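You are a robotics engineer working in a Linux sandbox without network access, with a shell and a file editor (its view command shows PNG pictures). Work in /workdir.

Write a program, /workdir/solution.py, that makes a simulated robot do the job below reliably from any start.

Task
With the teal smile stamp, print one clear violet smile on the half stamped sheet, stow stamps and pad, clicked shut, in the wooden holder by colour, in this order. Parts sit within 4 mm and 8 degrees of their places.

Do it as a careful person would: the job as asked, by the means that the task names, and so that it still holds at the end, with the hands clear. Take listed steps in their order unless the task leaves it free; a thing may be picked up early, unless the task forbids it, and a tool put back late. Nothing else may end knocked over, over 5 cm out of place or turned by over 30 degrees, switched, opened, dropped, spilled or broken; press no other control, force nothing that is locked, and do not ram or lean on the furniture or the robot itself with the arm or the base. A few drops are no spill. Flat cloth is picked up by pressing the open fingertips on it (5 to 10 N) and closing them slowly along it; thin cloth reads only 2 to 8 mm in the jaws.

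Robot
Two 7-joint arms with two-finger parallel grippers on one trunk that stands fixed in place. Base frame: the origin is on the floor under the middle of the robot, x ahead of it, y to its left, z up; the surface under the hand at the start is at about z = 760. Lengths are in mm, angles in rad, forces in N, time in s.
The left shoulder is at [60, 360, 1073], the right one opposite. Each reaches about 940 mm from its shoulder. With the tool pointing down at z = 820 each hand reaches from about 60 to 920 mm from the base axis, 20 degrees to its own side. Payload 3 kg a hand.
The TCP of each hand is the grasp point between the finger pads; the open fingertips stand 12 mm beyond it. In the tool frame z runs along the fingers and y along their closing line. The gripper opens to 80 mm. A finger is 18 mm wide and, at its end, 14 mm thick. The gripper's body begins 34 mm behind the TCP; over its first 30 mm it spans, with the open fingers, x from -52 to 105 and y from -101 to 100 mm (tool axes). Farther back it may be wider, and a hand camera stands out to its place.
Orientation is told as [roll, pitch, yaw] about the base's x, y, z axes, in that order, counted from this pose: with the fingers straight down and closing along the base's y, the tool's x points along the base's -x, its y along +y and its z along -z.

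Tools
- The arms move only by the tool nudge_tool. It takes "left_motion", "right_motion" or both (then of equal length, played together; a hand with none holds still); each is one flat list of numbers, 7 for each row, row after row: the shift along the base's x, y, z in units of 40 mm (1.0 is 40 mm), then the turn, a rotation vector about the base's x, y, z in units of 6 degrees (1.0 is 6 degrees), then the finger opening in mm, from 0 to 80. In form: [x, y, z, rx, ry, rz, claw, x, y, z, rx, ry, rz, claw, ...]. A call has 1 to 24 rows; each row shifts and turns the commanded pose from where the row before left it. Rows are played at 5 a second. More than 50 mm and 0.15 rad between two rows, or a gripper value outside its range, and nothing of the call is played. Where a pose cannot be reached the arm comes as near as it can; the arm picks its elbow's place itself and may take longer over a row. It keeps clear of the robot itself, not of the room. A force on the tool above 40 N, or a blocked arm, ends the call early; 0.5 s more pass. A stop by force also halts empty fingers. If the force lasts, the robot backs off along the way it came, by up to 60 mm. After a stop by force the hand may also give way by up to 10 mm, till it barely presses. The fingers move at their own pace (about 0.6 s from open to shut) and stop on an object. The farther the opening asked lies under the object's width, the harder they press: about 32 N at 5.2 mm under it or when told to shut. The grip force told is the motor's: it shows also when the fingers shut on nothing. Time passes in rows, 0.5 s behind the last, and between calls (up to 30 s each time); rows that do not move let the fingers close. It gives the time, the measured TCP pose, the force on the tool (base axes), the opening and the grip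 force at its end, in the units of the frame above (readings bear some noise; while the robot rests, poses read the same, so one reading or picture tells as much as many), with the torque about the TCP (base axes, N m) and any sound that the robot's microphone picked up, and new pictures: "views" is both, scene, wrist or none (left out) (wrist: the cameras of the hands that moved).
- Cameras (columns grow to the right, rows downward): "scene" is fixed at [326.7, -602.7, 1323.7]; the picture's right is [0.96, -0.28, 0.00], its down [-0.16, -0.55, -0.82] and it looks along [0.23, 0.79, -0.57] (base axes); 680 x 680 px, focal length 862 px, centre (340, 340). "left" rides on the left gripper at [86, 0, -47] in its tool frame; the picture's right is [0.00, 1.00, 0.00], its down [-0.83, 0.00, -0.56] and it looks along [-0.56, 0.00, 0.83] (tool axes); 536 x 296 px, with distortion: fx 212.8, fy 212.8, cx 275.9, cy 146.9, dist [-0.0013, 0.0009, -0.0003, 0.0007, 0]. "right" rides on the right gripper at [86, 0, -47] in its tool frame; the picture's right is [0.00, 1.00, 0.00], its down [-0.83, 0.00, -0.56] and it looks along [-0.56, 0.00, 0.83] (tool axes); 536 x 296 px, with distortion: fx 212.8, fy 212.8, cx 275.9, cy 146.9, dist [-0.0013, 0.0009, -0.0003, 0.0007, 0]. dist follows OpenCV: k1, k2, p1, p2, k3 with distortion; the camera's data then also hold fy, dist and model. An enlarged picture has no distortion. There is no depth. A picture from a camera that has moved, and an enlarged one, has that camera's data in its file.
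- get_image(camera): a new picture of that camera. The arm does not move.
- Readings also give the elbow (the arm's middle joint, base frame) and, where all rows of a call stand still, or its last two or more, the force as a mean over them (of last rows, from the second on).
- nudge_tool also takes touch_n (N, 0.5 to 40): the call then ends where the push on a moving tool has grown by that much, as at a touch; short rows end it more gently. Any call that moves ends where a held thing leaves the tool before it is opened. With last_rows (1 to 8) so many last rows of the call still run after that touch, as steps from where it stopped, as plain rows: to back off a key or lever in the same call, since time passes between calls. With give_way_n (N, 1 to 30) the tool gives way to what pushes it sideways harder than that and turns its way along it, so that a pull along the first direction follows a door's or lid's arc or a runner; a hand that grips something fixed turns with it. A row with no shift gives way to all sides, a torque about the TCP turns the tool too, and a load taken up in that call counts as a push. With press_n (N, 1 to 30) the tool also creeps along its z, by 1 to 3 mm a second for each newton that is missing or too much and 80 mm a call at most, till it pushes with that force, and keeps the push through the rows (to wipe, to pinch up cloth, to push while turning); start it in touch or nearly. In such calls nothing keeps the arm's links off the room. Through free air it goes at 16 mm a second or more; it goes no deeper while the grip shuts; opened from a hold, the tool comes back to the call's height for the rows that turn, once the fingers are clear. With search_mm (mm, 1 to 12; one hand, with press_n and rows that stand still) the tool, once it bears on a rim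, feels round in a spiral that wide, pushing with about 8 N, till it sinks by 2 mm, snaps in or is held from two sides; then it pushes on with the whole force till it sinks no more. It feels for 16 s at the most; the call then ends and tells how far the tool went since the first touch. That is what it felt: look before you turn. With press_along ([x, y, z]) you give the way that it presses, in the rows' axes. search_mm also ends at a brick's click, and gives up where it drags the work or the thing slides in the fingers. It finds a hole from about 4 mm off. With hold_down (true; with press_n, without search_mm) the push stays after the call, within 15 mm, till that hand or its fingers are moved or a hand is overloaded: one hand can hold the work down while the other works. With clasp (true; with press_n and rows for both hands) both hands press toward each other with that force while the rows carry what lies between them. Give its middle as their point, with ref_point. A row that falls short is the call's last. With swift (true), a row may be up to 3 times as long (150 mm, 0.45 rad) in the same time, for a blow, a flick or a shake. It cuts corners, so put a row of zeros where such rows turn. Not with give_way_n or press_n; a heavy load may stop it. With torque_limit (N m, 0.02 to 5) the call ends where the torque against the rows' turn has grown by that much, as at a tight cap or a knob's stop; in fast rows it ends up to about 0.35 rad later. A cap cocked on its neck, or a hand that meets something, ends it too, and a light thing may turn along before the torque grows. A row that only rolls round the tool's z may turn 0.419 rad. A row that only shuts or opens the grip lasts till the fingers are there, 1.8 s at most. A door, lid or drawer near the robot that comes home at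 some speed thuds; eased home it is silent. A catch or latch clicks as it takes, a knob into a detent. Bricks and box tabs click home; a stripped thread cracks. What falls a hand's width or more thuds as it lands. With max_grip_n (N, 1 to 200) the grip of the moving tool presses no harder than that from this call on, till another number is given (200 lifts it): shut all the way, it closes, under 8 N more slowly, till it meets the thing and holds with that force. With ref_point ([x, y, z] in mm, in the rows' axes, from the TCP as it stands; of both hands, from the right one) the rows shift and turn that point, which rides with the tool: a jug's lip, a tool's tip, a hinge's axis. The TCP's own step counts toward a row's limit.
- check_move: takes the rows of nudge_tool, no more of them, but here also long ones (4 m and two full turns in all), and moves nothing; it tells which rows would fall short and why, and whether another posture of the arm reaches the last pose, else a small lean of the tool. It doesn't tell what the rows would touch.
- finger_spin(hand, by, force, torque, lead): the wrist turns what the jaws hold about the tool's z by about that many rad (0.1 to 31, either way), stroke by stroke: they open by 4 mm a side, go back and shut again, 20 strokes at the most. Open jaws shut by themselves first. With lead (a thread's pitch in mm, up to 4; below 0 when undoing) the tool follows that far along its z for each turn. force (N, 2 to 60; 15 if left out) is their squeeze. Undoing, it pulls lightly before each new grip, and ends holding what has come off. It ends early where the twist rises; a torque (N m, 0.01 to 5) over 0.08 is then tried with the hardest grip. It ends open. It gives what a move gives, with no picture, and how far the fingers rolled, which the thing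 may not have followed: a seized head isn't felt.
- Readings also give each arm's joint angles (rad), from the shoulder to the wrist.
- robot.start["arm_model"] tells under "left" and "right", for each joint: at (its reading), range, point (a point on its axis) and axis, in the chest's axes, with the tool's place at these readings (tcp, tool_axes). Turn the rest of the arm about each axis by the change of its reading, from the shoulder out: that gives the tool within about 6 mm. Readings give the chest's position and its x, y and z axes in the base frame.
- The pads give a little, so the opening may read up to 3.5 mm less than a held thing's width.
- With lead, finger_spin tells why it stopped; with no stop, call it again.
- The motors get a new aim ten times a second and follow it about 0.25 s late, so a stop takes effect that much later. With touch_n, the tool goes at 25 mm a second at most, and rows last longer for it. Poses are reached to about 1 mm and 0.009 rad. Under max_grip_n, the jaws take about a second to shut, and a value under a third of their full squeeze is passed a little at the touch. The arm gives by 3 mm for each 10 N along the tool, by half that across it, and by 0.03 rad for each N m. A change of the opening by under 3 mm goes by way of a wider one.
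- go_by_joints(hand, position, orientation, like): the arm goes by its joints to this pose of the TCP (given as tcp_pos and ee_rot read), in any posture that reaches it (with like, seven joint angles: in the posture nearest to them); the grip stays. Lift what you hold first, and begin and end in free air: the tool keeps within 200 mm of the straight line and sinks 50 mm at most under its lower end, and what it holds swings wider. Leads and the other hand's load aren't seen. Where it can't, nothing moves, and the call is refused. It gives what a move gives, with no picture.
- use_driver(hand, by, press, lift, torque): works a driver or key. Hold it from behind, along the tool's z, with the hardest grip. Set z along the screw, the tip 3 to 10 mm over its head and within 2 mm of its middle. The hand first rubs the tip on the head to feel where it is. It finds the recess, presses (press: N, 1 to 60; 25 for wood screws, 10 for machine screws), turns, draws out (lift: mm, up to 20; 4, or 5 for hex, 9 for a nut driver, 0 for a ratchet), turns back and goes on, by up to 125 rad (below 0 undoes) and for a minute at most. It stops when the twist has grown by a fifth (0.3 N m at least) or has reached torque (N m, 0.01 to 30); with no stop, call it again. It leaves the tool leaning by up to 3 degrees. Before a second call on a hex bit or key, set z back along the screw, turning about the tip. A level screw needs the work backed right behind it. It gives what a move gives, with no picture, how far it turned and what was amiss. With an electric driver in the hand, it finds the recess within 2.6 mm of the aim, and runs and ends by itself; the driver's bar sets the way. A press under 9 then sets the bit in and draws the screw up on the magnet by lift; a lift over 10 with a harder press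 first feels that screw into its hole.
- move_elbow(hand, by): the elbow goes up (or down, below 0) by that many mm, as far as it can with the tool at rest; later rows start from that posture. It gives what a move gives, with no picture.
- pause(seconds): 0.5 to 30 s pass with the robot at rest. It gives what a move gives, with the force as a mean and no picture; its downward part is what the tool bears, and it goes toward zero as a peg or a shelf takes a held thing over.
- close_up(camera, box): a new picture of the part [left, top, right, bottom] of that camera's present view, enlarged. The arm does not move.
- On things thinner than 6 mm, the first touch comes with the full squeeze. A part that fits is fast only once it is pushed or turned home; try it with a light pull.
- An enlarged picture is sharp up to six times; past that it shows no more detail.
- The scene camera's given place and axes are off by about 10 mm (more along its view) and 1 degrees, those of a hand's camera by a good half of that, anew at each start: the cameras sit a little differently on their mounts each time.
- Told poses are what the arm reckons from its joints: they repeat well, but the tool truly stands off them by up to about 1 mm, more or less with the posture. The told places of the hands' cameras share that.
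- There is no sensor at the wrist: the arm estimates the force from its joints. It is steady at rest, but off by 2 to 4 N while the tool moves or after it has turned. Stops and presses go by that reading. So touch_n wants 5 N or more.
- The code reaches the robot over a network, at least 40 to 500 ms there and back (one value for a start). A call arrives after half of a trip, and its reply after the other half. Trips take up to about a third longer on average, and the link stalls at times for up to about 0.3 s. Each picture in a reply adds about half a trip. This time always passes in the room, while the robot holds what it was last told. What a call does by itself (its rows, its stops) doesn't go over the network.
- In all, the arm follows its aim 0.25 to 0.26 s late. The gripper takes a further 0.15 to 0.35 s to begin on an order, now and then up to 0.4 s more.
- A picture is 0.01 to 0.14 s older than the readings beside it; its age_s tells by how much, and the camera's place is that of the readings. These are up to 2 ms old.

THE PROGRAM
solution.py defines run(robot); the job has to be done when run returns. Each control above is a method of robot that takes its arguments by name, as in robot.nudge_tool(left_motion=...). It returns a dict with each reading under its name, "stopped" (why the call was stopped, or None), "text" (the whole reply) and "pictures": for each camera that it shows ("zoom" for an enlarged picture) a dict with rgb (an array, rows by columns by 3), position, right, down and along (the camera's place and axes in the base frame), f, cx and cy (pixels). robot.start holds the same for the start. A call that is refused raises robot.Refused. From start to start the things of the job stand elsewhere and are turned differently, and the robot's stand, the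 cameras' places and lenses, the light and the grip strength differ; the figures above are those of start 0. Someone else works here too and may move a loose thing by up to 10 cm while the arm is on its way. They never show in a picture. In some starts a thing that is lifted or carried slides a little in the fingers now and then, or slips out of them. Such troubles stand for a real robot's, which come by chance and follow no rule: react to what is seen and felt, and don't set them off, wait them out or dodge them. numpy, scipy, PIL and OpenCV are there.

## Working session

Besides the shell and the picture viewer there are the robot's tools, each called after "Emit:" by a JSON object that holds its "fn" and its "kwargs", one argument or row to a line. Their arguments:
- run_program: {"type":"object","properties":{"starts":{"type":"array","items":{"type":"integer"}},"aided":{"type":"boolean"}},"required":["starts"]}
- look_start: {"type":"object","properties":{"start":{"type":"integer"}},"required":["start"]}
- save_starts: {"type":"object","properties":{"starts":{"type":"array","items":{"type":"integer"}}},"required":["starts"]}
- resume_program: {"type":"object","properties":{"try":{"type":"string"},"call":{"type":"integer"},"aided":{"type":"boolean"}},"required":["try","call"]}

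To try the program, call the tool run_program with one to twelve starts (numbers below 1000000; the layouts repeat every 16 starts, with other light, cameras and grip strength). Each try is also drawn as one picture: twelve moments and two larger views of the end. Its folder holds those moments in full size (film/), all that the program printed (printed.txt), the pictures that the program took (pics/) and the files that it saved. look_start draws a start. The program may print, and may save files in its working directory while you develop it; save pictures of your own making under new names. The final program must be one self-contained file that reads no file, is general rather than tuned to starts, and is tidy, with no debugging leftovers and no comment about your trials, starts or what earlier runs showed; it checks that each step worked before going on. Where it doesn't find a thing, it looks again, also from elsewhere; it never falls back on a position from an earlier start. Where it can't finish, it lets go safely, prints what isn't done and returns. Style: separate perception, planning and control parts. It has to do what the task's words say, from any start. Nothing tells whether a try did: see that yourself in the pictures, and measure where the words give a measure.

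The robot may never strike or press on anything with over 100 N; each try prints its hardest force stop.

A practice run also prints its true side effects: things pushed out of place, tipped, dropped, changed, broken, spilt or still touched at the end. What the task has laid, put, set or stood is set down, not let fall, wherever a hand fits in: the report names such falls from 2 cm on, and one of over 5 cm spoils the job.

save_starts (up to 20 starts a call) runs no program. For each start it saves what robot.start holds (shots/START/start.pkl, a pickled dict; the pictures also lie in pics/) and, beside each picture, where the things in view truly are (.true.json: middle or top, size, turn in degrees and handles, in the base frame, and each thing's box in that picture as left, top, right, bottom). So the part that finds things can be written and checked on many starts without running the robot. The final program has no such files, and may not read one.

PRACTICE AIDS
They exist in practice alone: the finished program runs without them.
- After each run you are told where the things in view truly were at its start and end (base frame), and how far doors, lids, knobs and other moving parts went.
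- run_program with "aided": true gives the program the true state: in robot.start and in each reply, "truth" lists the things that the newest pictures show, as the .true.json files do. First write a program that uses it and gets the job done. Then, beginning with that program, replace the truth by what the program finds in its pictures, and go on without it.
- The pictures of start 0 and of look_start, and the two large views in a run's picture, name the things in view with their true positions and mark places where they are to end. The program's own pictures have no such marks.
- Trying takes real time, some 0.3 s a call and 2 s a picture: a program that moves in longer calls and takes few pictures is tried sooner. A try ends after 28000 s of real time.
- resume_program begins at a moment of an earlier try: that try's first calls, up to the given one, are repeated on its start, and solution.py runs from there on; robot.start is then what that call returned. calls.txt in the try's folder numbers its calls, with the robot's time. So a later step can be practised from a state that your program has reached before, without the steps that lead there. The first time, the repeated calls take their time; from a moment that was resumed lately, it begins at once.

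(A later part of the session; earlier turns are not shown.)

```bash
cd /workdir && cat src/50_job.py
```

```text
# ======================================================================================
# The job
# ======================================================================================

FLAT = [6, 6, 0.01, 1e-4, 1e-4, 0.08]


def displacement(shape, first, second):
    """How far any point of the shape moves between two poses."""
    return np.linalg.norm(first(shape.hull) - second(shape.hull), axis=1).max()


class Worker:
    """Looks for things, takes them and brings them to their sites, with one arm at a time."""

    def __init__(self, robot, things):
        self.link = Link(robot)
        self.arms = {name: Arm(self.link, name) for name in ("left", "right")}
        self.room = Room(things)
        self.planner = Planner({name: arm.chain for name, arm in self.arms.items()},
                               {name: arm.mount for name, arm in self.arms.items()}, self.room)
        self.arm = self.arms["left"]

    # ---- moving about

    def hand(self):
        return self.planner.hand(self.arm.name, self.arm.width, self.arm.load)

    def rise(self):
        """Lift the hand and its load to carrying height."""
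        points = self.arm.pose(np.vstack(self.hand()[1:]))
        missing = TABLE_TOP + CARRY_HEIGHT - points[:, 2].min()
        while missing < 80 and self.room.table_gap(points + max(missing, 0) * UP).min() < 9:
            missing = max(missing, 0) + 6
        if missing > 5:
            self.arm.lift(missing + 4)

    def travel(self, joints, pose=None):
        self.rise()
        route = self.planner.route(self.hand(), self.arm.joints, joints)
        if route is None:
            raise Trouble(f"there is no clear way for the {self.arm.name} arm")
        for stop in route[:-1]:
            self.arm.swing(stop)
        self.arm.swing(joints, pose)

    def rest(self):
        self.travel(self.planner.rests[self.arm.name])

    def use(self, name):
        if name != self.arm.name:
            self.rest()
            self.arm = self.arms[name]

    def view_from_above(self, spot, distance, first_yaw=np.pi):
        """Bring the camera over a spot. Tells whether the arm can do that."""
        yaws = first_yaw + np.radians([0, -20, 20, -45, 45, -70, 70, -100, 100, -140, 140, 180])
        for lean in np.radians([-28, -10, 5]):
            found = self.planner.viewpoint(self.hand(), spot, yaws, lean, distance)
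            if found:
                self.travel(found[1], found[0])
                return True
        return False

    # ---- looking

    def prepare(self):
        """Calibrate the hands' cameras and find the table's corner at the wall."""
        for arm in self.arms.values():
            if abs(arm.width - 80) > 1:
                arm.open(80)
            for _ in range(3):
                if arm.calibrate():
                    break
                arm.move(arm.aim.shifted([-40, 0, 0]))
            self.planner.mounts[arm.name] = arm.mount
        for lean in (0, -15, -30):
            if lean:
                self.arm.move(self.arm.aim.shifted([-40, 0, 0]))
                self.arm.move(Pose(self.arm.aim.p + [-55, 0, 0], self.arm.aim.R @ turn([0, np.radians(15), 0])))
            self.room.corner = find_corner(self.arm.picture())
            if self.room.corner is not None:
                return
        scene = self.link.call("get_image", camera="scene")["pictures"]["scene"]
        self.room.corner = find_corner(View(scene, camera_pose(scene)))
        if self.room.corner is None:
            raise Trouble("the table's corner at the wall is not to be seen")

    def hide_others(self, view, thing, pose):
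        """Mark what other things may cover of this thing at this pose."""
        top, distance = pose(thing.shape.hull)[:, 2].max(), np.linalg.norm(pose.p - view.pose.p)
        for other in self.room.things:
            if other is not thing and other.pose is not None:
                hull = other.pose(other.shape.hull)
                nearer = np.linalg.norm(other.pose.p - view.pose.p) < distance
                if hull[:, 2].max() > top + (-3 if nearer else 3):
                    view.hide(hull)

    def examine(self, thing, guess):
        """The thing's exact pose, if a close-up shows it near the guess, else None; and that close-up."""
        looks = thing.looks
        view = self.arm.close_up(guess(thing.shape.hull), 9)
        self.hide_others(view, thing, guess)
        swing = 3.0 / thing.shape.radius if looks.symmetry else 0.0
        guesses = [Pose(guess.p, turn(yaw * UP) @ guess.R) for yaw in np.unique(swing * np.linspace(-2, 2, 9))]
        start = slide_to_edges(view, thing.shape, guesses, 7)
        fit = fit_shape([view], thing.shape, start, FLAT[:5] + [swing + 1e-6])
        if fit.seen > 0.25 and fit.support > 0.55 and colour_match(view, looks, fit.pose) > 0.5:
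            return right_way_round(view, looks, fit.pose), view
        return None, view

    def search(self, view, thing):
        """Look for a thing everywhere in a picture. Tells whether it was found."""
        for guess in likely_poses(view, thing.looks, self.room.corner, count=6):
            taken = self.room.table_gap(guess(thing.looks.marks[0][1]) * [1, 1, 0] + [0, 0, TABLE_TOP + 4.5], thing) < 0
            if taken.mean() < 0.5 and colour_match(view, thing.looks, guess) > 0.5:
                pose, _ = self.examine(thing, guess)
                if pose is not None:
                    thing.pose = pose
                    return True
        return False

    def survey(self, wanted):
        """Look over the table from one place after another until the wanted things are found."""
        corner = self.room.corner
        stations = [(thing.lost_at, 300, np.pi) for thing in wanted if thing.lost_at is not None]
        stations += [(corner([x, y, 0]), distance, np.radians(yaw)) for x, y, distance, yaw in
                     [(250, -350, 420, 180), (350, -240, 300, 120), (150, -200, 300, 90), (200, -520, 330, 180),
                      (330, -330, 280, 30), (250, -150, 260, 150), (120, -350, 260, 0)]]
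        for spot, distance, yaw in stations:
            if all(thing.pose is not None for thing in wanted):
                return
            if self.view_from_above(spot, distance, yaw):
                view = self.arm.picture()
                if distance > 400:
                    self.room.corner = find_corner(view) or self.room.corner
                for thing in wanted:
                    if thing.pose is None:
                        self.search(view, thing)
        missing = [thing.name for thing in wanted if thing.pose is None]
        if missing:
            raise Trouble("not found: " + ", ".join(missing))

    def still_there(self, target):
        """Look at the target and at what stands around it. Tells whether all is where the plan took it to be."""
        before = target.pose
        pose, _ = self.examine(target, before)
        view = self.arm.picture()
        same = pose is not None and displacement(target.shape, before, pose) < 6
        if pose is not None:
            target.pose = pose
        elif not self.search(view, target):
            target.lose(before.p)
            self.survey([target])
            return False
        for thing in self.room.things:
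            if thing is not target and thing.pose is not None:
                in_view = view.shows(thing.pose(thing.looks.marks[0][1])).mean() > 0.7
                if in_view and colour_match(view, thing.looks, thing.pose) < 0.2 and self.search(view, thing):
                    same = False
        return same

    def check_grip(self):
        """See how the held thing sits in the fingers. Tells whether it is still about as it was."""
        arm, shape = self.arm, self.arm.held.shape
        view = arm.close_up(arm.pose(arm.load), 8, hide_load=False)
        view.pose = arm.mount
        kept = fit_shape([view], shape, arm.grip, [0.02, 0.02, 0.02, 3e-4, 3e-4, 3e-4], (0.6, 0.4))
        if kept.support > 0.75:
            return True
        slides = [Pose([x, 0, z], turn([0, pitch, 0])) @ arm.grip for x, z, pitch in grid([-3, 0, 3], [0, 4], [-0.12, 0, 0.12])]
        fits = [fit_shape([view], shape, slide, [1, 0.1, 1, 0.002, 0.03, 0.002], (3, 2, 1.2, 0.7, 0.4)) for slide in slides]
        best = max(fits, key=lambda fit: fit.support - 0.01 * displacement(shape, fit.pose, arm.grip))
        if best.support < max(kept.support + 0.12, 0.55):
            return True
        before, arm.grip = arm.grip, best.pose
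        return displacement(shape, before, best.pose) < 3

    # ---- handling

    def tool_for(self, site, grip):
        """The tool pose for that goal of the site which lies nearest to how the tool is turned now."""
        tools = [goal @ grip.inverse() for goal in site.goals]
        return min(tools, key=lambda tool: np.linalg.norm(turn_between(self.arm.aim.R, tool.R)))

    def come_over(self, tool, visit, height):
        """From the place of the look, go over the tool pose and sink to this height above it."""
        self.arm.move(tool.at_height(visit.hover.p[2]), rest=0)
        self.arm.move(tool.raised(height), 15)

    def pick(self, item, coming):
        """Take an item with a grip that suits the sites to come."""
        for _ in range(5):
            choice = self.planner.choose_grip(item, item.grips, [item.pick_site()] + [site() for site in coming], self.arm.name)
            if choice is None:
                raise Trouble(f"no hand can get at the {item.name}")
            name, grip, _ = choice
            self.use(name)
            arm, visit = self.arm, self.planner.visit(name, item, grip, item.pick_site())
            arm.open(item.opening)
            self.travel(visit.joints, visit.look)
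            if not self.still_there(item):
                continue
            tool = self.tool_for(item.pick_site(), grip)
            self.come_over(tool, visit, 30)
            arm.home_in(tool, (8, 4, 0))
            arm.shut()
            if not item.widths[0] < arm.width < item.widths[1]:
                arm.open(item.opening)
                raise Trouble(f"the fingers did not close on the {item.name}")
            off_centre = tool.inverse()(arm.pose.p)[1]
            arm.held, arm.held_width = item, arm.width
            arm.grip, item.pose = arm.pose.inverse() @ tool @ Pose([0, off_centre, 0]) @ grip, None
            self.rise()
            return
        raise Trouble(f"the {item.name} does not stay in its place")

    def bring(self, item, site, later=()):
        """Hold the item close over a site that has just been looked at. Gives the tool's pose for setting it there."""
        for _ in range(6):
            self.survey([thing for thing in self.room.things if thing.pose is None and thing is not self.arm.held])
            if self.arm.held is not item:
                self.pick(item, [site, *later])
            visit = self.planner.visit(self.arm.name, item, self.arm.grip, site())
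            if visit is None:
                raise Trouble(f"the {item.name} cannot be brought to the {site().target.name}")
            self.travel(visit.joints, visit.look)
            if self.check_grip() and self.still_there(site().target):
                self.come_over(self.tool_for(site(), self.arm.grip), visit, 24)
                self.check_grip()
                return self.tool_for(site(), self.arm.grip), visit
        raise Trouble(f"the {item.name} or its place keeps shifting")


class Item(Thing):
    """A thing that the hands take."""

    def __init__(self, name, looks, grips, opening, widths):
        super().__init__(name, looks)
        self.grips, self.opening, self.widths = grips, opening, widths

    def pick_site(self):
        return Site(self, [self.pose] if self.looks.symmetry else turned(self.pose, 0), 0, self.opening, False)


class Job:
    def __init__(self, robot):
        self.holder, self.sheet = Thing("holder", HOLDER_LOOKS), Thing("sheet", SHEET_LOOKS)
        self.pad = Item("pad", PAD_LOOKS, lid_grips(LID_SEAT), 72, (55, 62))
        self.lid = Item("lid", LID_LOOKS, lid_grips(), 72, (55, 62))
        self.stamps = {colour: Item(f"{colour} stamp", stamp_looks(colour), stamp_grips(), 36, (11, 24)) for colour in COLOURS}
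        self.covers = {colour: Thing(f"{colour} cover", cover_looks(colour)) for colour in COLOURS}
        self.things = [self.holder, self.pad, self.lid, *self.stamps.values(), *self.covers.values(), self.sheet]
        self.worker = Worker(robot, self.things)
        self.spots = []

    # ---- sites

    def ink_site(self):
        return Site(self.pad, turned(Pose(self.pad.pose([0, LID_SEAT.p[1], FELT_TOP])), 0), 0, 20, True)

    def print_site(self):
        spots = self.sheet.pose(self.spots)
        free = self.worker.room.table_gap(spots[:, None] + circle(14, 5), self.stamps["teal"]).min(1) > 4
        return Site(self.sheet, turned(Pose(spots[free.argmax()]), 0), 0, 20, True)

    def cover_site(self, colour):
        cover = self.covers[colour]
        return Site(cover, turned(Pose(cover.pose.p + COVER_FLOOR * UP), 0), 0, 20, True)

    def ring_site(self, colour):
        return Site(self.holder, turned(Pose(self.holder.pose(RINGS[colour].p)), 0), 0, 30, True)

    def seat_site(self):
        return Site(self.pad, [self.pad.pose @ LID_SEAT], 0, 59, True)

    def frame_site(self, part=Pose()):
        return Site(self.holder, [goal @ part for goal in turned(self.holder.pose @ FRAME, np.pi)], 0, 68, True)

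    # ---- steps

    def look_around(self):
        worker = self.worker
        if worker.room.corner is None:
            worker.prepare()
        worker.use("right")
        worker.survey(self.things)
        for yaw in (None, np.pi, np.pi / 2, 0):
            if yaw is None or worker.view_from_above(self.sheet.pose.p, 330, yaw):
                pose, view = worker.examine(self.sheet, self.sheet.pose)
                if pose is not None and view.shows(pose(SHEET_LOOKS.marks[0][1])).mean() > 0.8:
                    self.spots = blank_spots(view, pose)
                    if len(self.spots):
                        return
        raise Trouble("the sheet shows no blank place")

    def stamp_on(self, tool, force):
        arm = self.worker.arm
        arm.home_in(tool.raised(5), (6, 0))
        if abs(arm.touch_down(tool, 5)) > 3:
            raise Trouble("the stamp did not meet the surface at its height")
        arm.press(force)
        self.worker.rise()

    def print_smile(self):
        worker, stamp = self.worker, self.stamps["teal"]
        later = [partial(self.cover_site, "teal"), partial(self.ring_site, "teal")]
        tool, _ = worker.bring(stamp, self.ink_site, [self.print_site, *later])
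        self.stamp_on(tool, 10)
        tool, _ = worker.bring(stamp, self.print_site, later)
        spot = (tool @ worker.arm.grip).p
        self.stamp_on(tool, 12)
        worker.view_from_above(spot, 190, tool.yaw + np.pi)
        share = inked_share(worker.arm.close_up(spot[None], 24), spot)
        print("ink", share)

    def click(self, item, part, tool, visit, force):
        """Press the held item home on its other part, and make sure that this comes up with it."""
        worker, arm = self.worker, self.worker.arm
        arm.home_in(tool.raised(8))
        worker.link.sounds.clear()
        left = arm.touch_down(tool, 1.0)
        arm.press(8)
        if arm.pose.p[2] - tool.p[2] < 1.3:
            arm.press(force)
        heard = any("snap" in sound or "click" in sound for sound in worker.link.sounds)
        seated = arm.pose.p[2] - tool.p[2] < 0.6
        arm.lift(visit.hover.p[2] - tool.p[2])
        if not heard and not seated:
            raise Trouble(f"the {item.name} did not click onto the {part.name}")
        arm.move(visit.look)
        if worker.examine(part, part.pose)[0] is not None:
            raise Trouble(f"the {part.name} stayed on the table")

    def shut_stamp(self, colour):
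        stamp, cover = self.stamps[colour], self.covers[colour]
        tool, visit = self.worker.bring(stamp, partial(self.cover_site, colour), [partial(self.ring_site, colour)])
        self.click(stamp, cover, tool, visit, 10)
        self.things.remove(cover)
        stamp.looks = stamp_looks(colour, shut=True)
        self.worker.arm.grip = self.worker.arm.grip @ Pose(-COVER_FLOOR * UP)

    def shut_pad(self):
        tool, visit = self.worker.bring(self.lid, self.seat_site, [partial(self.frame_site, LID_SEAT)])
        self.click(self.lid, self.pad, tool, visit, 14)
        self.things.remove(self.lid)
        arm = self.worker.arm
        arm.held, arm.grip = self.pad, tool.inverse() @ self.pad.pose
        self.pad.looks, self.pad.pose = SHUT_PAD_LOOKS, None

    def stow(self, item, site):
        worker = self.worker
        tool, visit = worker.bring(item, site)
        arm = worker.arm
        arm.home_in(tool.raised(11))
        if arm.touch_down(tool, 2.5) > 2:
            raise Trouble(f"the {item.name} did not go down into its place")
        item.pose = tool @ arm.grip
        arm.open(site().opening)
        worker.rise()
        arm.move(visit.look.at_height(max(visit.look.p[2], arm.aim.p[2])))
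        pose, _ = worker.examine(item, item.pose)
        if pose is None or displacement(item.shape, pose, item.pose) > 3.5:
            print("stow check failed", item.name)

    def steps(self):
        yield "find the things", self.look_around
        yield "print the smile", self.print_smile
        for colour, stamp in self.stamps.items():
            yield f"shut the {stamp.name}", partial(self.shut_stamp, colour)
            yield f"stow the {stamp.name}", partial(self.stow, stamp, partial(self.ring_site, colour))
        yield "shut the pad", self.shut_pad
        yield "stow the pad", partial(self.stow, self.pad, self.frame_site)
        yield "take the hands away", self.worker.rest


def run(robot):
    job = Job(robot)
    for name, step in job.steps():
        for _ in range(4):
            try:
                step()
                print("done:", name)
                break
            except Trouble as trouble:
                print(f"{name}: {trouble}")
        else:
            print("not done:", name)
            return
```

```bash
cd /workdir && cat src/10_solids.py src/15_parts.py src/20_view.py
```

```text
# ======================================================================================
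# Perception: shapes
# ======================================================================================


def segment(start, end, spacing):
    """Points along a straight edge, and the edge's direction at each."""
    start, end = np.array(start, float), np.array(end, float)
    count = max(1, int(np.linalg.norm(end - start) / spacing))
    points = start + np.outer((np.arange(count) + 0.5) / count, end - start)
    return points, np.tile(unit(end - start), (count, 1))


def stacked(pairs):
    return tuple(np.vstack(part) for part in zip(*pairs))


def corner_distance(beyond):
    """Distance from a box, given how far a point lies beyond its faces; below 0 inside."""
    return np.linalg.norm(np.maximum(beyond, 0), axis=-1) + np.minimum(beyond.max(-1), 0)


class Block:
    """A box with rounded edges; with crisp_top its top face stands out from its sides."""

    def __init__(self, x, y, z, rounding=0.0, crisp_top=False):
        self.low, self.high = np.sort(np.array([x, y, z], float), axis=1).T
        self.rounding = rounding
        self.hull = grid(*zip(self.low, self.high))
        centre, half = (self.low + self.high) / 2, (self.high - self.low) / 2 - rounding
        edges = []
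        for axis, first, second in itertools.product(range(3), (-1, 1), (-1, 1)):
            along, a, b = np.roll(np.eye(3), -axis, 0) * [[1], [first], [second]]
            points, ways = segment(centre + (a + b - along) * half, centre + (a + b + along) * half, 2.5)
            edges.append((points, ways, np.tile(a, (len(points), 1)), np.tile(b, (len(points), 1))))
        self.points, self.ways, self.face_a, self.face_b = stacked(edges)
        self.crisp = crisp_top & (self.face_a[:, 2] + self.face_b[:, 2] > 0)

    def edges(self, eye):
        sight = eye - self.points
        sees_a, sees_b = (sight * self.face_a).sum(1) > 0, (sight * self.face_b).sum(1) > 0
        corner = unit(self.face_a + self.face_b)
        out = unit(np.cross(sight, self.ways))
        out = np.where((sees_a & sees_b)[:, None], corner, out * np.sign((out * corner).sum(1))[:, None])
        keep = (sees_a != sees_b) | (self.crisp & sees_a & sees_b)
        return (self.points + self.rounding * out)[keep], self.ways[keep]

    def contains(self, points):
        inset = 0.05 + 0.5 * self.rounding
        return ((points > self.low + inset) & (points < self.high - inset)).all(-1)

    def gap(self, points):
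        return corner_distance(np.maximum(self.low - points, points - self.high))


class Round:
    """A body of revolution. Its profile of (radius, z) runs up the outside, then down the inside."""

    def __init__(self, outside, inside, centre=(0, 0), rims=()):
        self.outside, self.inside = np.array(outside, float), np.array(inside, float)
        self.centre = np.array([*centre, 0.0])
        corners = np.vstack([[0, self.outside[0, 1]], self.outside, self.inside])
        self.corners, self.rims = corners[1:-1], np.array(rims, float).reshape(-1, 2)
        self.starts, self.runs = corners[:-1], np.diff(corners, axis=0)
        self.normals = unit(self.runs[:, ::-1] * [1, -1])
        self.angles = np.linspace(0, 2 * np.pi, 48, endpoint=False)
        self.hull = np.vstack([self._circle(r, z, self.angles[::4])[0] for r, z in self.outside])

    def _circle(self, radius, z, angles):
        out = np.stack([np.cos(angles), np.sin(angles), 0 * angles], 1)
        return self.centre + radius * out + z * UP, np.cross(UP, out)

    def edges(self, eye):
        eye = eye - self.centre
        far, bearing = max(np.hypot(*eye[:2]), 1e-3), np.arctan2(eye[1], eye[0])
        level = self.normals[:, 1] * eye[2] - (self.normals * self.starts).sum(1)
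        swing = self.normals[:, 0] * far
        faces = level[:, None] + swing[:, None] * np.cos(self.angles - bearing) > 0
        found = [self._circle(r, z, self.angles) for r, z in self.rims]
        for (r, z), below, above in zip(self.corners, faces[:-1], faces[1:]):
            if not (np.abs(self.rims - [r, z]).sum(1) < 0.5).any():
                found.append(self._circle(r, z, self.angles[below != above]))
        for start, run, a, b in zip(self.starts, self.runs, level, swing):
            if abs(a) < abs(b):
                limb = bearing + np.arccos(-a / b) * np.array([-1, 1])
                ends = zip(self._circle(*start, limb)[0], self._circle(*(start + run), limb)[0])
                found += [segment(low, high, 1.2) for low, high in ends]
        return stacked(found)

    def contains(self, points):
        radius, z = np.linalg.norm((points - self.centre)[..., :2], axis=-1), points[..., 2]
        outer = np.interp(z, self.outside[:, 1], self.outside[:, 0], left=0, right=0)
        inner = np.interp(z, self.inside[::-1, 1], self.inside[::-1, 0], left=-1)
        return (radius < outer - 0.15) & (radius > inner + 0.15)

    def gap(self, points):
        radius, z = np.linalg.norm((points - self.centre)[..., :2], axis=-1), points[..., 2]
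        radii, heights = self.outside.T
        beyond = [radius - np.interp(z, heights, radii), np.maximum(heights[0] - z, z - heights[-1])]
        return corner_distance(np.stack(beyond, -1))


class Shape:
    """A thing as a set of solids; its origin lies in the middle of its underside."""

    RAY_STEPS = np.array([0.5, 1, 1.6, 2.3, 3, 4, 5, 6.5, 8, 10, 12, 15, 19, 24, 30])

    def __init__(self, *solids, outline_only=False):
        self.solids = solids
        self.hull = np.vstack([solid.hull for solid in solids])
        self.height = self.hull[:, 2].max()
        self.radius = np.linalg.norm(self.hull, axis=1).max()
        self.steps = np.r_[self.RAY_STEPS, -self.RAY_STEPS] if outline_only else self.RAY_STEPS

    def edges(self, eye):
        """Points and directions of the edges that can be seen from eye."""
        points, ways = stacked(solid.edges(eye) for solid in self.solids)
        rays = points + self.steps[:, None, None] * unit(eye - points)
        seen = ~np.any([solid.contains(rays) for solid in self.solids], axis=(0, 1))
        return points[seen], ways[seen]

    def gap(self, points):
        return np.min([solid.gap(points) for solid in self.solids], axis=0)


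class Lines:
    """Straight edges that show from every place they are looked at."""

    def __init__(self, lines, spacing):
        self.points, self.ways = stacked(segment(*line, spacing) for line in lines)

    def edges(self, eye):
        return self.points, self.ways


def both_ways(half):
    return -half, half


def stamp_body(lift=0.0):
    radii = [9.5, 9.5, 10.3, 12.7, 12.82, 12.85, 12.47, 11.91, 11.24, 10.32, 9.47, 8.63, 7.77, 6.7]
    heights = np.array([0, 2, 2.1, 5, 6.5, 8, 9.5, 11, 13, 16, 20, 25, 32, 39.8]) + lift
    top = heights[-1]
    return Round(list(zip(radii, heights)), [(5.45, top), (5.45, top - 1.8), (0, top - 1.8)],
                 rims=[(6.7, top), (5.45, top)])


def cover_body():
    return Round([(12.75, 0), (12.75, 5.6)], [(11.3, 5.6), (11.3, 1.7), (0, 1.7)], rims=[(12.75, 5.6), (11.3, 5.6)])


def lid_blocks(y=0.0, z=0.0):
    tabs = [Block((47 * end, 49.5 * end), (y - 28.2, y + 23.6), (z, z + 9.7)) for end in (-1, 1)]
    return [Block(both_ways(47.15), (y - 29.65, y + 29.65), (z + 4, z + 11.25), crisp_top=True), *tabs]


def pad_blocks():
    y = LID_SEAT.p[1]
    return [Block(both_ways(47.45), both_ways(31.85), (0, 6.15), 1),
            Block(both_ways(44.9), (y - 27.4, y + 27.4), (3, 9.45), 1),
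            Block(both_ways(43.2), (y - 25.3, y + 25.3), (5, FELT_TOP))]


def holder_solids():
    solids = [Block(both_ways(75), both_ways(70), (0, BOARD_TOP))]
    for ring in RINGS.values():
        solids.append(Round([(19.2, BOARD_TOP), (19.2, 27.6)], [(14.05, 27.6), (14.05, BOARD_TOP)],
                            ring.p[:2], rims=[(14.05, 27.6)]))
    x = FRAME.p[0]
    for side in (-1, 1):
        solids.append(Block((x + 33.6 * side, x + 38.6 * side), both_ways(55.7), (BOARD_TOP, 25.3)))
        solids += [Block((x + 38.4 * side, x + 16.2 * side), (50.7 * end, 55.7 * end), (BOARD_TOP, 25.3))
                   for end in (-1, 1)]
    return solids


def finger_lines(opening):
    """The edges of the open fingers that a hand's camera sees, in the tool frame."""
    one = np.array([((8.74, 1, -4.88), (8.74, 7, -4.88)), ((-8.76, 1, -4.8), (-8.76, 7, -4.8)),
                    ((3, -0.1, -4.66), (7.5, -0.1, -4.66)), ((-3, -0.03, -4.56), (-7.5, -0.03, -4.56)),
                    ((8.4, 9.41, -4), (8.4, 9.41, 8)), ((8.4, 14.29, -4), (8.4, 14.24, 8)),
                    ((8.9, 16, -6.1), (8.9, 21.76, -15.1)), ((9, 8.22, -6), (9, 13.9, -15)),
                    ((-9.6, 8.67, -6.1), (-9.7, 11.5, -11.17)), ((7.4, 1, 11.45), (7.4, 8, 11.45))])
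    one = one + [0, opening / 2, 0]
    return Lines(np.vstack([one + [0.16, 0.1, 0.1], one * [1, -1, 1] + [-0.22, 0.1, 0.1]]), 0.7)


TABLE_TOP, TABLE_DEPTH = 760.0, 540.0
COLOURS = ("teal", "pink", "cream")
BOARD_TOP, FELT_TOP, COVER_FLOOR = 19.8, 11.4, 2.0
RINGS = {colour: Pose([46.3, y, BOARD_TOP]) for colour, y in zip(COLOURS, (-45.75, 0, 45.75))}
FRAME = Pose.flat(-33.9, 0, BOARD_TOP, np.pi / 2)
LID_SEAT = Pose([0, 2.3, 4.0])

STAMP, COVER = Shape(stamp_body()), Shape(cover_body())
SHUT_STAMP = Shape(cover_body(), stamp_body(COVER_FLOOR))
LID, PAD = Shape(*lid_blocks()), Shape(*pad_blocks(), outline_only=True)
SHUT_PAD = Shape(pad_blocks()[0], *lid_blocks(*LID_SEAT.p[1:]))
HOLDER = Shape(*holder_solids())
SHEET = Shape(Block(both_ways(148.5), both_ways(105), (-0.1, 0.1)))
TABLE_CORNER = Lines([((0, 0, 0), (0, -450, 0)), ((0, 0, 0), (350, 0, 0))], 4)

# ======================================================================================
# Perception: pictures and the fitting of shapes to them
# ======================================================================================

Fit = namedtuple("Fit", "pose support seen")

# For each paint: its range of redness, of blueness, and its least brightness against the picture's median.
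PAINTS = {"teal": ((-9, -0.24), (-0.6, 0.6), 0.1), "pink": ((0.12, 1.3), (-0.33, 0.4), 0.15),
          "cream": ((-0.13, 0.11), (-0.33, 0.2), 0.35), "violet": ((0.12, 9), (0.42, 9), 0.08),
          "white": ((-0.13, 0.15), (-0.04, 0.42), 0.7), "paper": ((-0.13, 0.5), (-0.04, 1.2), 0.45),
          "wood": ((-0.2, 0.15), (-9, -0.2), 0.5)}


def camera_pose(picture):
    """The pose that a picture tells for its camera."""
    axes = np.array([picture["right"], picture["down"], picture["along"]]).T
    return Pose(picture["position"], Rotation.from_matrix(axes).as_matrix())


class View:
    """A picture without distortion, with the pose of its camera (x right, y down, z along)."""

    def __init__(self, picture, pose):
        self.pose, self.f = pose, picture["f"]
        self.centre = np.array([picture["cx"], picture["cy"]]) - 0.5
        self.rgb = np.ascontiguousarray(picture["rgb"], np.uint8)
        if picture.get("dist") is not None:
            ideal = np.array([[self.f, 0, self.centre[0]], [0, self.f, self.centre[1]], [0, 0, 1]])
            real = ideal.copy()
            real[1, 1] = picture["fy"]
            self.rgb = cv2.undistort(self.rgb, real, np.array(picture["dist"], float), None, ideal)
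        self.size = np.array(self.rgb.shape[1::-1])
        level = max(float(np.median(self.rgb)), 10.0)
        self.tones = cv2.GaussianBlur(self.rgb.astype(np.float32) / level, (0, 0), 0.8)
        self.free = np.ones(self.rgb.shape[:2], np.uint8)
        self.free[:3] = self.free[-3:] = self.free[:, :3] = self.free[:, -3:] = 0
        self._edge_maps, self._paints = {}, {}

    def project(self, points):
        local = (np.asarray(points) - self.pose.p) @ self.pose.R
        return local[..., :2] / np.maximum(local[..., 2:], 1.0) * self.f + self.centre

    def onto(self, pixels, z):
        """Where the rays through these pixels meet the level z."""
        flat = (np.asarray(pixels, float) - self.centre) / self.f
        rays = np.concatenate([flat, np.ones_like(flat[..., :1])], -1) @ self.pose.R.T
        return self.pose.p + rays * (z - self.pose.p[2]) / np.minimum(rays[..., 2:], -1e-3)

    def scale(self, point):
        """Pixels for each mm at this point."""
        return self.f / max((point - self.pose.p) @ self.pose.R[:, 2], 20.0)

    def outline(self, points):
        return cv2.convexHull(np.clip(self.project(points), -5000, 5000).round().astype(np.int32))

    def hide(self, points):
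        """Mark the part of the picture that the hull of these points covers as unusable."""
        outline = self.outline(points)
        cv2.fillConvexPoly(self.free, outline, 0)
        cv2.polylines(self.free, [outline], True, 0, 5)

    @staticmethod
    def sample(image, pixels, how=cv2.INTER_LINEAR):
        pixels = np.clip(pixels, -9, 9999).astype(np.float32)
        return cv2.remap(image, pixels if pixels.ndim == 3 else pixels[None], None, how)

    def shows(self, points):
        if not len(points):
            return np.zeros(0, bool)
        ahead = (points - self.pose.p) @ self.pose.R[:, 2] > 1
        return ahead & (self.sample(self.free, self.project(points), cv2.INTER_NEAREST).reshape(ahead.shape) > 0)

    def paint(self, name):
        """For each pixel, from 0 to 1: how well it matches this paint."""
        if name not in self._paints:
            red, green, blue = np.log(np.moveaxis(self.tones, 2, 0) + 0.04)
            blueness = blue - green
            redness = red - green + 0.06 + 0.55 * blueness
            reds, blues, dimmest = PAINTS[name]
            inside = np.min([redness - reds[0], reds[1] - redness, blueness - blues[0], blues[1] - blueness,
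                             self.tones.mean(2) - dimmest], axis=0)
            self._paints[name] = np.clip(0.5 + inside / 0.08, 0, 1).astype(np.float32)
        return self._paints[name]

    def trace(self, shape, pose):
        """The shape's usable edge points in its own frame, their pixels and normals, and their share of all."""
        points, ways = shape.edges(pose.inverse()(self.pose.p))
        keep = self.shows(pose(points))
        pixels = self.project(pose(points[keep]))
        along = unit(self.project(pose(points[keep] + 0.1 * ways[keep])) - pixels)
        return points[keep], pixels, along[:, ::-1] * [1, -1], keep.sum() / max(len(keep), 1)

    def edge_maps(self, shrink):
        """Edge strength from 0 to 1 for eight directions of the normal, in the shrunk picture."""
        if shrink not in self._edge_maps:
            small = cv2.resize(self.tones, None, fx=1 / shrink, fy=1 / shrink, interpolation=cv2.INTER_AREA)
            light = cv2.GaussianBlur(small.mean(2), (0, 0), 2)[..., None] + 0.25
            gx, gy = (cv2.Sobel(small, cv2.CV_32F, *order) / (8 * light) for order in ((1, 0), (0, 1)))
            slopes = [np.linalg.norm(gx * np.cos(a) + gy * np.sin(a), axis=2) for a in np.arange(8) * np.pi / 8]
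            slopes = np.maximum(np.array(slopes) - np.roll(slopes, 4, 0), 0)
            self._edge_maps[shrink] = (slopes ** 2 / (slopes ** 2 + 0.03 ** 2)).astype(np.float32)
        return self._edge_maps[shrink]

    def nearest_edges(self, pixels, normals, reach):
        """For each point: how far along its normal the likeliest edge lies, and that edge's strength."""
        step = 0.5
        offsets = np.arange(-int(reach / step) - 3, int(reach / step) + 4) * step
        lines = pixels[:, None] + offsets[:, None] * normals[:, None]
        aside = (normals[:, ::-1] * [1, -1])[:, None]
        left, middle, right = (self.sample(self.tones, lines + k * aside) for k in (-1.5, 0, 1.5))
        tones = (left + middle + right) / 3
        slope = np.linalg.norm(tones[:, 4:] - tones[:, :-4], axis=2) / 2
        across = np.linalg.norm(right - left, axis=2)[:, 3:-3] / 3
        before, peak, after = slope[:, :-2], slope[:, 1:-1], slope[:, 2:]
        contrast = np.maximum(peak - across, 0) / (tones[:, 3:-3].mean(2) + 0.25)
        strength = contrast ** 2 / (contrast ** 2 + 0.025 ** 2) * ((peak >= before) & (peak > after))
        offsets = offsets[3:-3]
        appeal = strength * np.sqrt(peak) * np.exp(-0.5 * (offsets / reach) ** 2)
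        best = (np.arange(len(pixels)), appeal.argmax(1))
        bend = np.minimum(before[best] - 2 * peak[best] + after[best], -1e-6)
        return offsets[best[1]] + step * np.clip(0.5 * (before[best] - after[best]) / bend, -1, 1), strength[best]


def best_shift(view, shape, pose, reach):
    """The shift in pixels, within reach mm, that lays the shape's edges best on the picture's; and its score."""
    _, pixels, normals, _ = view.trace(shape, pose)
    if len(pixels) < 12:
        return np.zeros(2), 0.0
    scale = view.scale(pose.p)
    shrink = int(np.clip(round(scale / 2.5), 1, 4))
    span = int(reach * scale / shrink) + 1
    maps = np.pad(view.edge_maps(shrink), ((0, 0), (span, span + 2), (span, span + 2)))
    ways = np.round(np.arctan2(normals[:, 1], normals[:, 0]) * 8 / np.pi).astype(int) % 8
    total = np.zeros((2 * span + 1, 2 * span + 1), np.float32)
    for way, (u, v) in zip(ways, np.round((pixels + 0.5) / shrink - 0.5).astype(int)):
        total += maps[way, v:v + 2 * span + 1, u:u + 2 * span + 1]
    row, column = np.unravel_index(total.argmax(), total.shape)
    return (np.array([column, row]) - span) * float(shrink), total.max() / len(pixels)


def slide_to_edges(view, shape, poses, reach):
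    """The best of these poses after each has slid, at its own level, to where it fits best."""
    tried = [(best_shift(view, shape, pose, reach), pose) for pose in poses]
    (shift, _), pose = max(tried, key=lambda entry: entry[0][1])
    middle = pose([0, 0, shape.height / 2])
    return pose.shifted(view.onto(view.project(middle) + shift, middle[2]) - middle)


def fit_shape(views, shape, pose, freedom, reaches=(1.5, 1.0, 0.6, 0.4)):
    """Refine a pose on the pictures' edges. freedom: how far it may be off, along and about x, y, z."""
    prior, freedom = pose, np.array(freedom, float)
    support = seen = 0.0
    for reach in reaches:
        marks = []
        for view in views:
            points, pixels, normals, share = view.trace(shape, pose)
            if len(points) >= 6:
                window = max(reach * view.scale(pose.p), 1.5)
                offset, strength = view.nearest_edges(pixels, normals, window)
                marks.append((view, points, pixels + offset[:, None] * normals, normals, strength, window, share))
        if not marks:
            return Fit(pose, 0.0, 0.0)
        for _ in range(4):
            rows = [np.diag(1 / freedom)]
            misses = [np.r_[prior.p - pose.p, turn_between(pose.R, prior.R)] / freedom]
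            backing = []
            for view, points, targets, normals, strength, window, _ in marks:
                placed = pose(points)
                pixels = view.project(placed)
                miss = ((targets - pixels) * normals).sum(1)
                push = np.stack([((view.project(placed + 0.01 * e) - pixels) * normals).sum(1) for e in np.eye(3)], 1)
                weight = np.sqrt(strength / (1 + (miss / max(0.3 * window, 0.5)) ** 2))
                rows.append(100 * np.hstack([push, np.cross(placed - pose.p, push)]) * weight[:, None])
                misses.append(miss * weight)
                backing.append((strength > 0.3) & (np.abs(miss) < max(0.3 * view.scale(pose.p), 0.8)))
            change = np.linalg.lstsq(np.vstack(rows), np.concatenate(misses), rcond=None)[0]
            pose = Pose(pose.p + change[:3], turn(change[3:]) @ pose.R)
        support, seen = np.concatenate(backing).mean(), max(mark[-1] for mark in marks)
    return Fit(pose, support, seen)


def find_mount(pictures, told, opening):
    """Where a hand's camera truly sits in the tool frame, from close-ups of the two open fingers."""
    fingers = finger_lines(opening)
    views = [View(picture, told) for picture in pictures]
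    fits = []
    for depth in (-9, -3, 3, 9):
        guess = Pose(depth * told.R[:, 2])
        tips, rays = [], []
        for view, side in zip(views, (-1, 1)):
            tips.append(np.array([4, side * (opening / 2 + 7), -2]))
            pixel = view.project(guess(tips[-1])) + best_shift(view, fingers, guess, 16)[0]
            rays.append(np.append((pixel - view.centre) / view.f, 1))
        gap = rays[1] - rays[0]
        middle = told(np.mean(rays, 0) * np.linalg.norm(tips[1] - tips[0]) / np.linalg.norm(gap))
        R = turn(np.arctan2(gap[1], gap[0]) * told.R[:, 2])
        guess = Pose(middle - R @ np.mean(tips, 0), R)
        fits.append(fit_shape(views, fingers, guess, [9, 9, 9, 0.03, 0.03, 0.03], (1.0, 0.7, 0.4, 0.25, 0.2)))
    best = max(fits, key=lambda fit: fit.support)
    return best.pose.inverse() @ told, best.support
```

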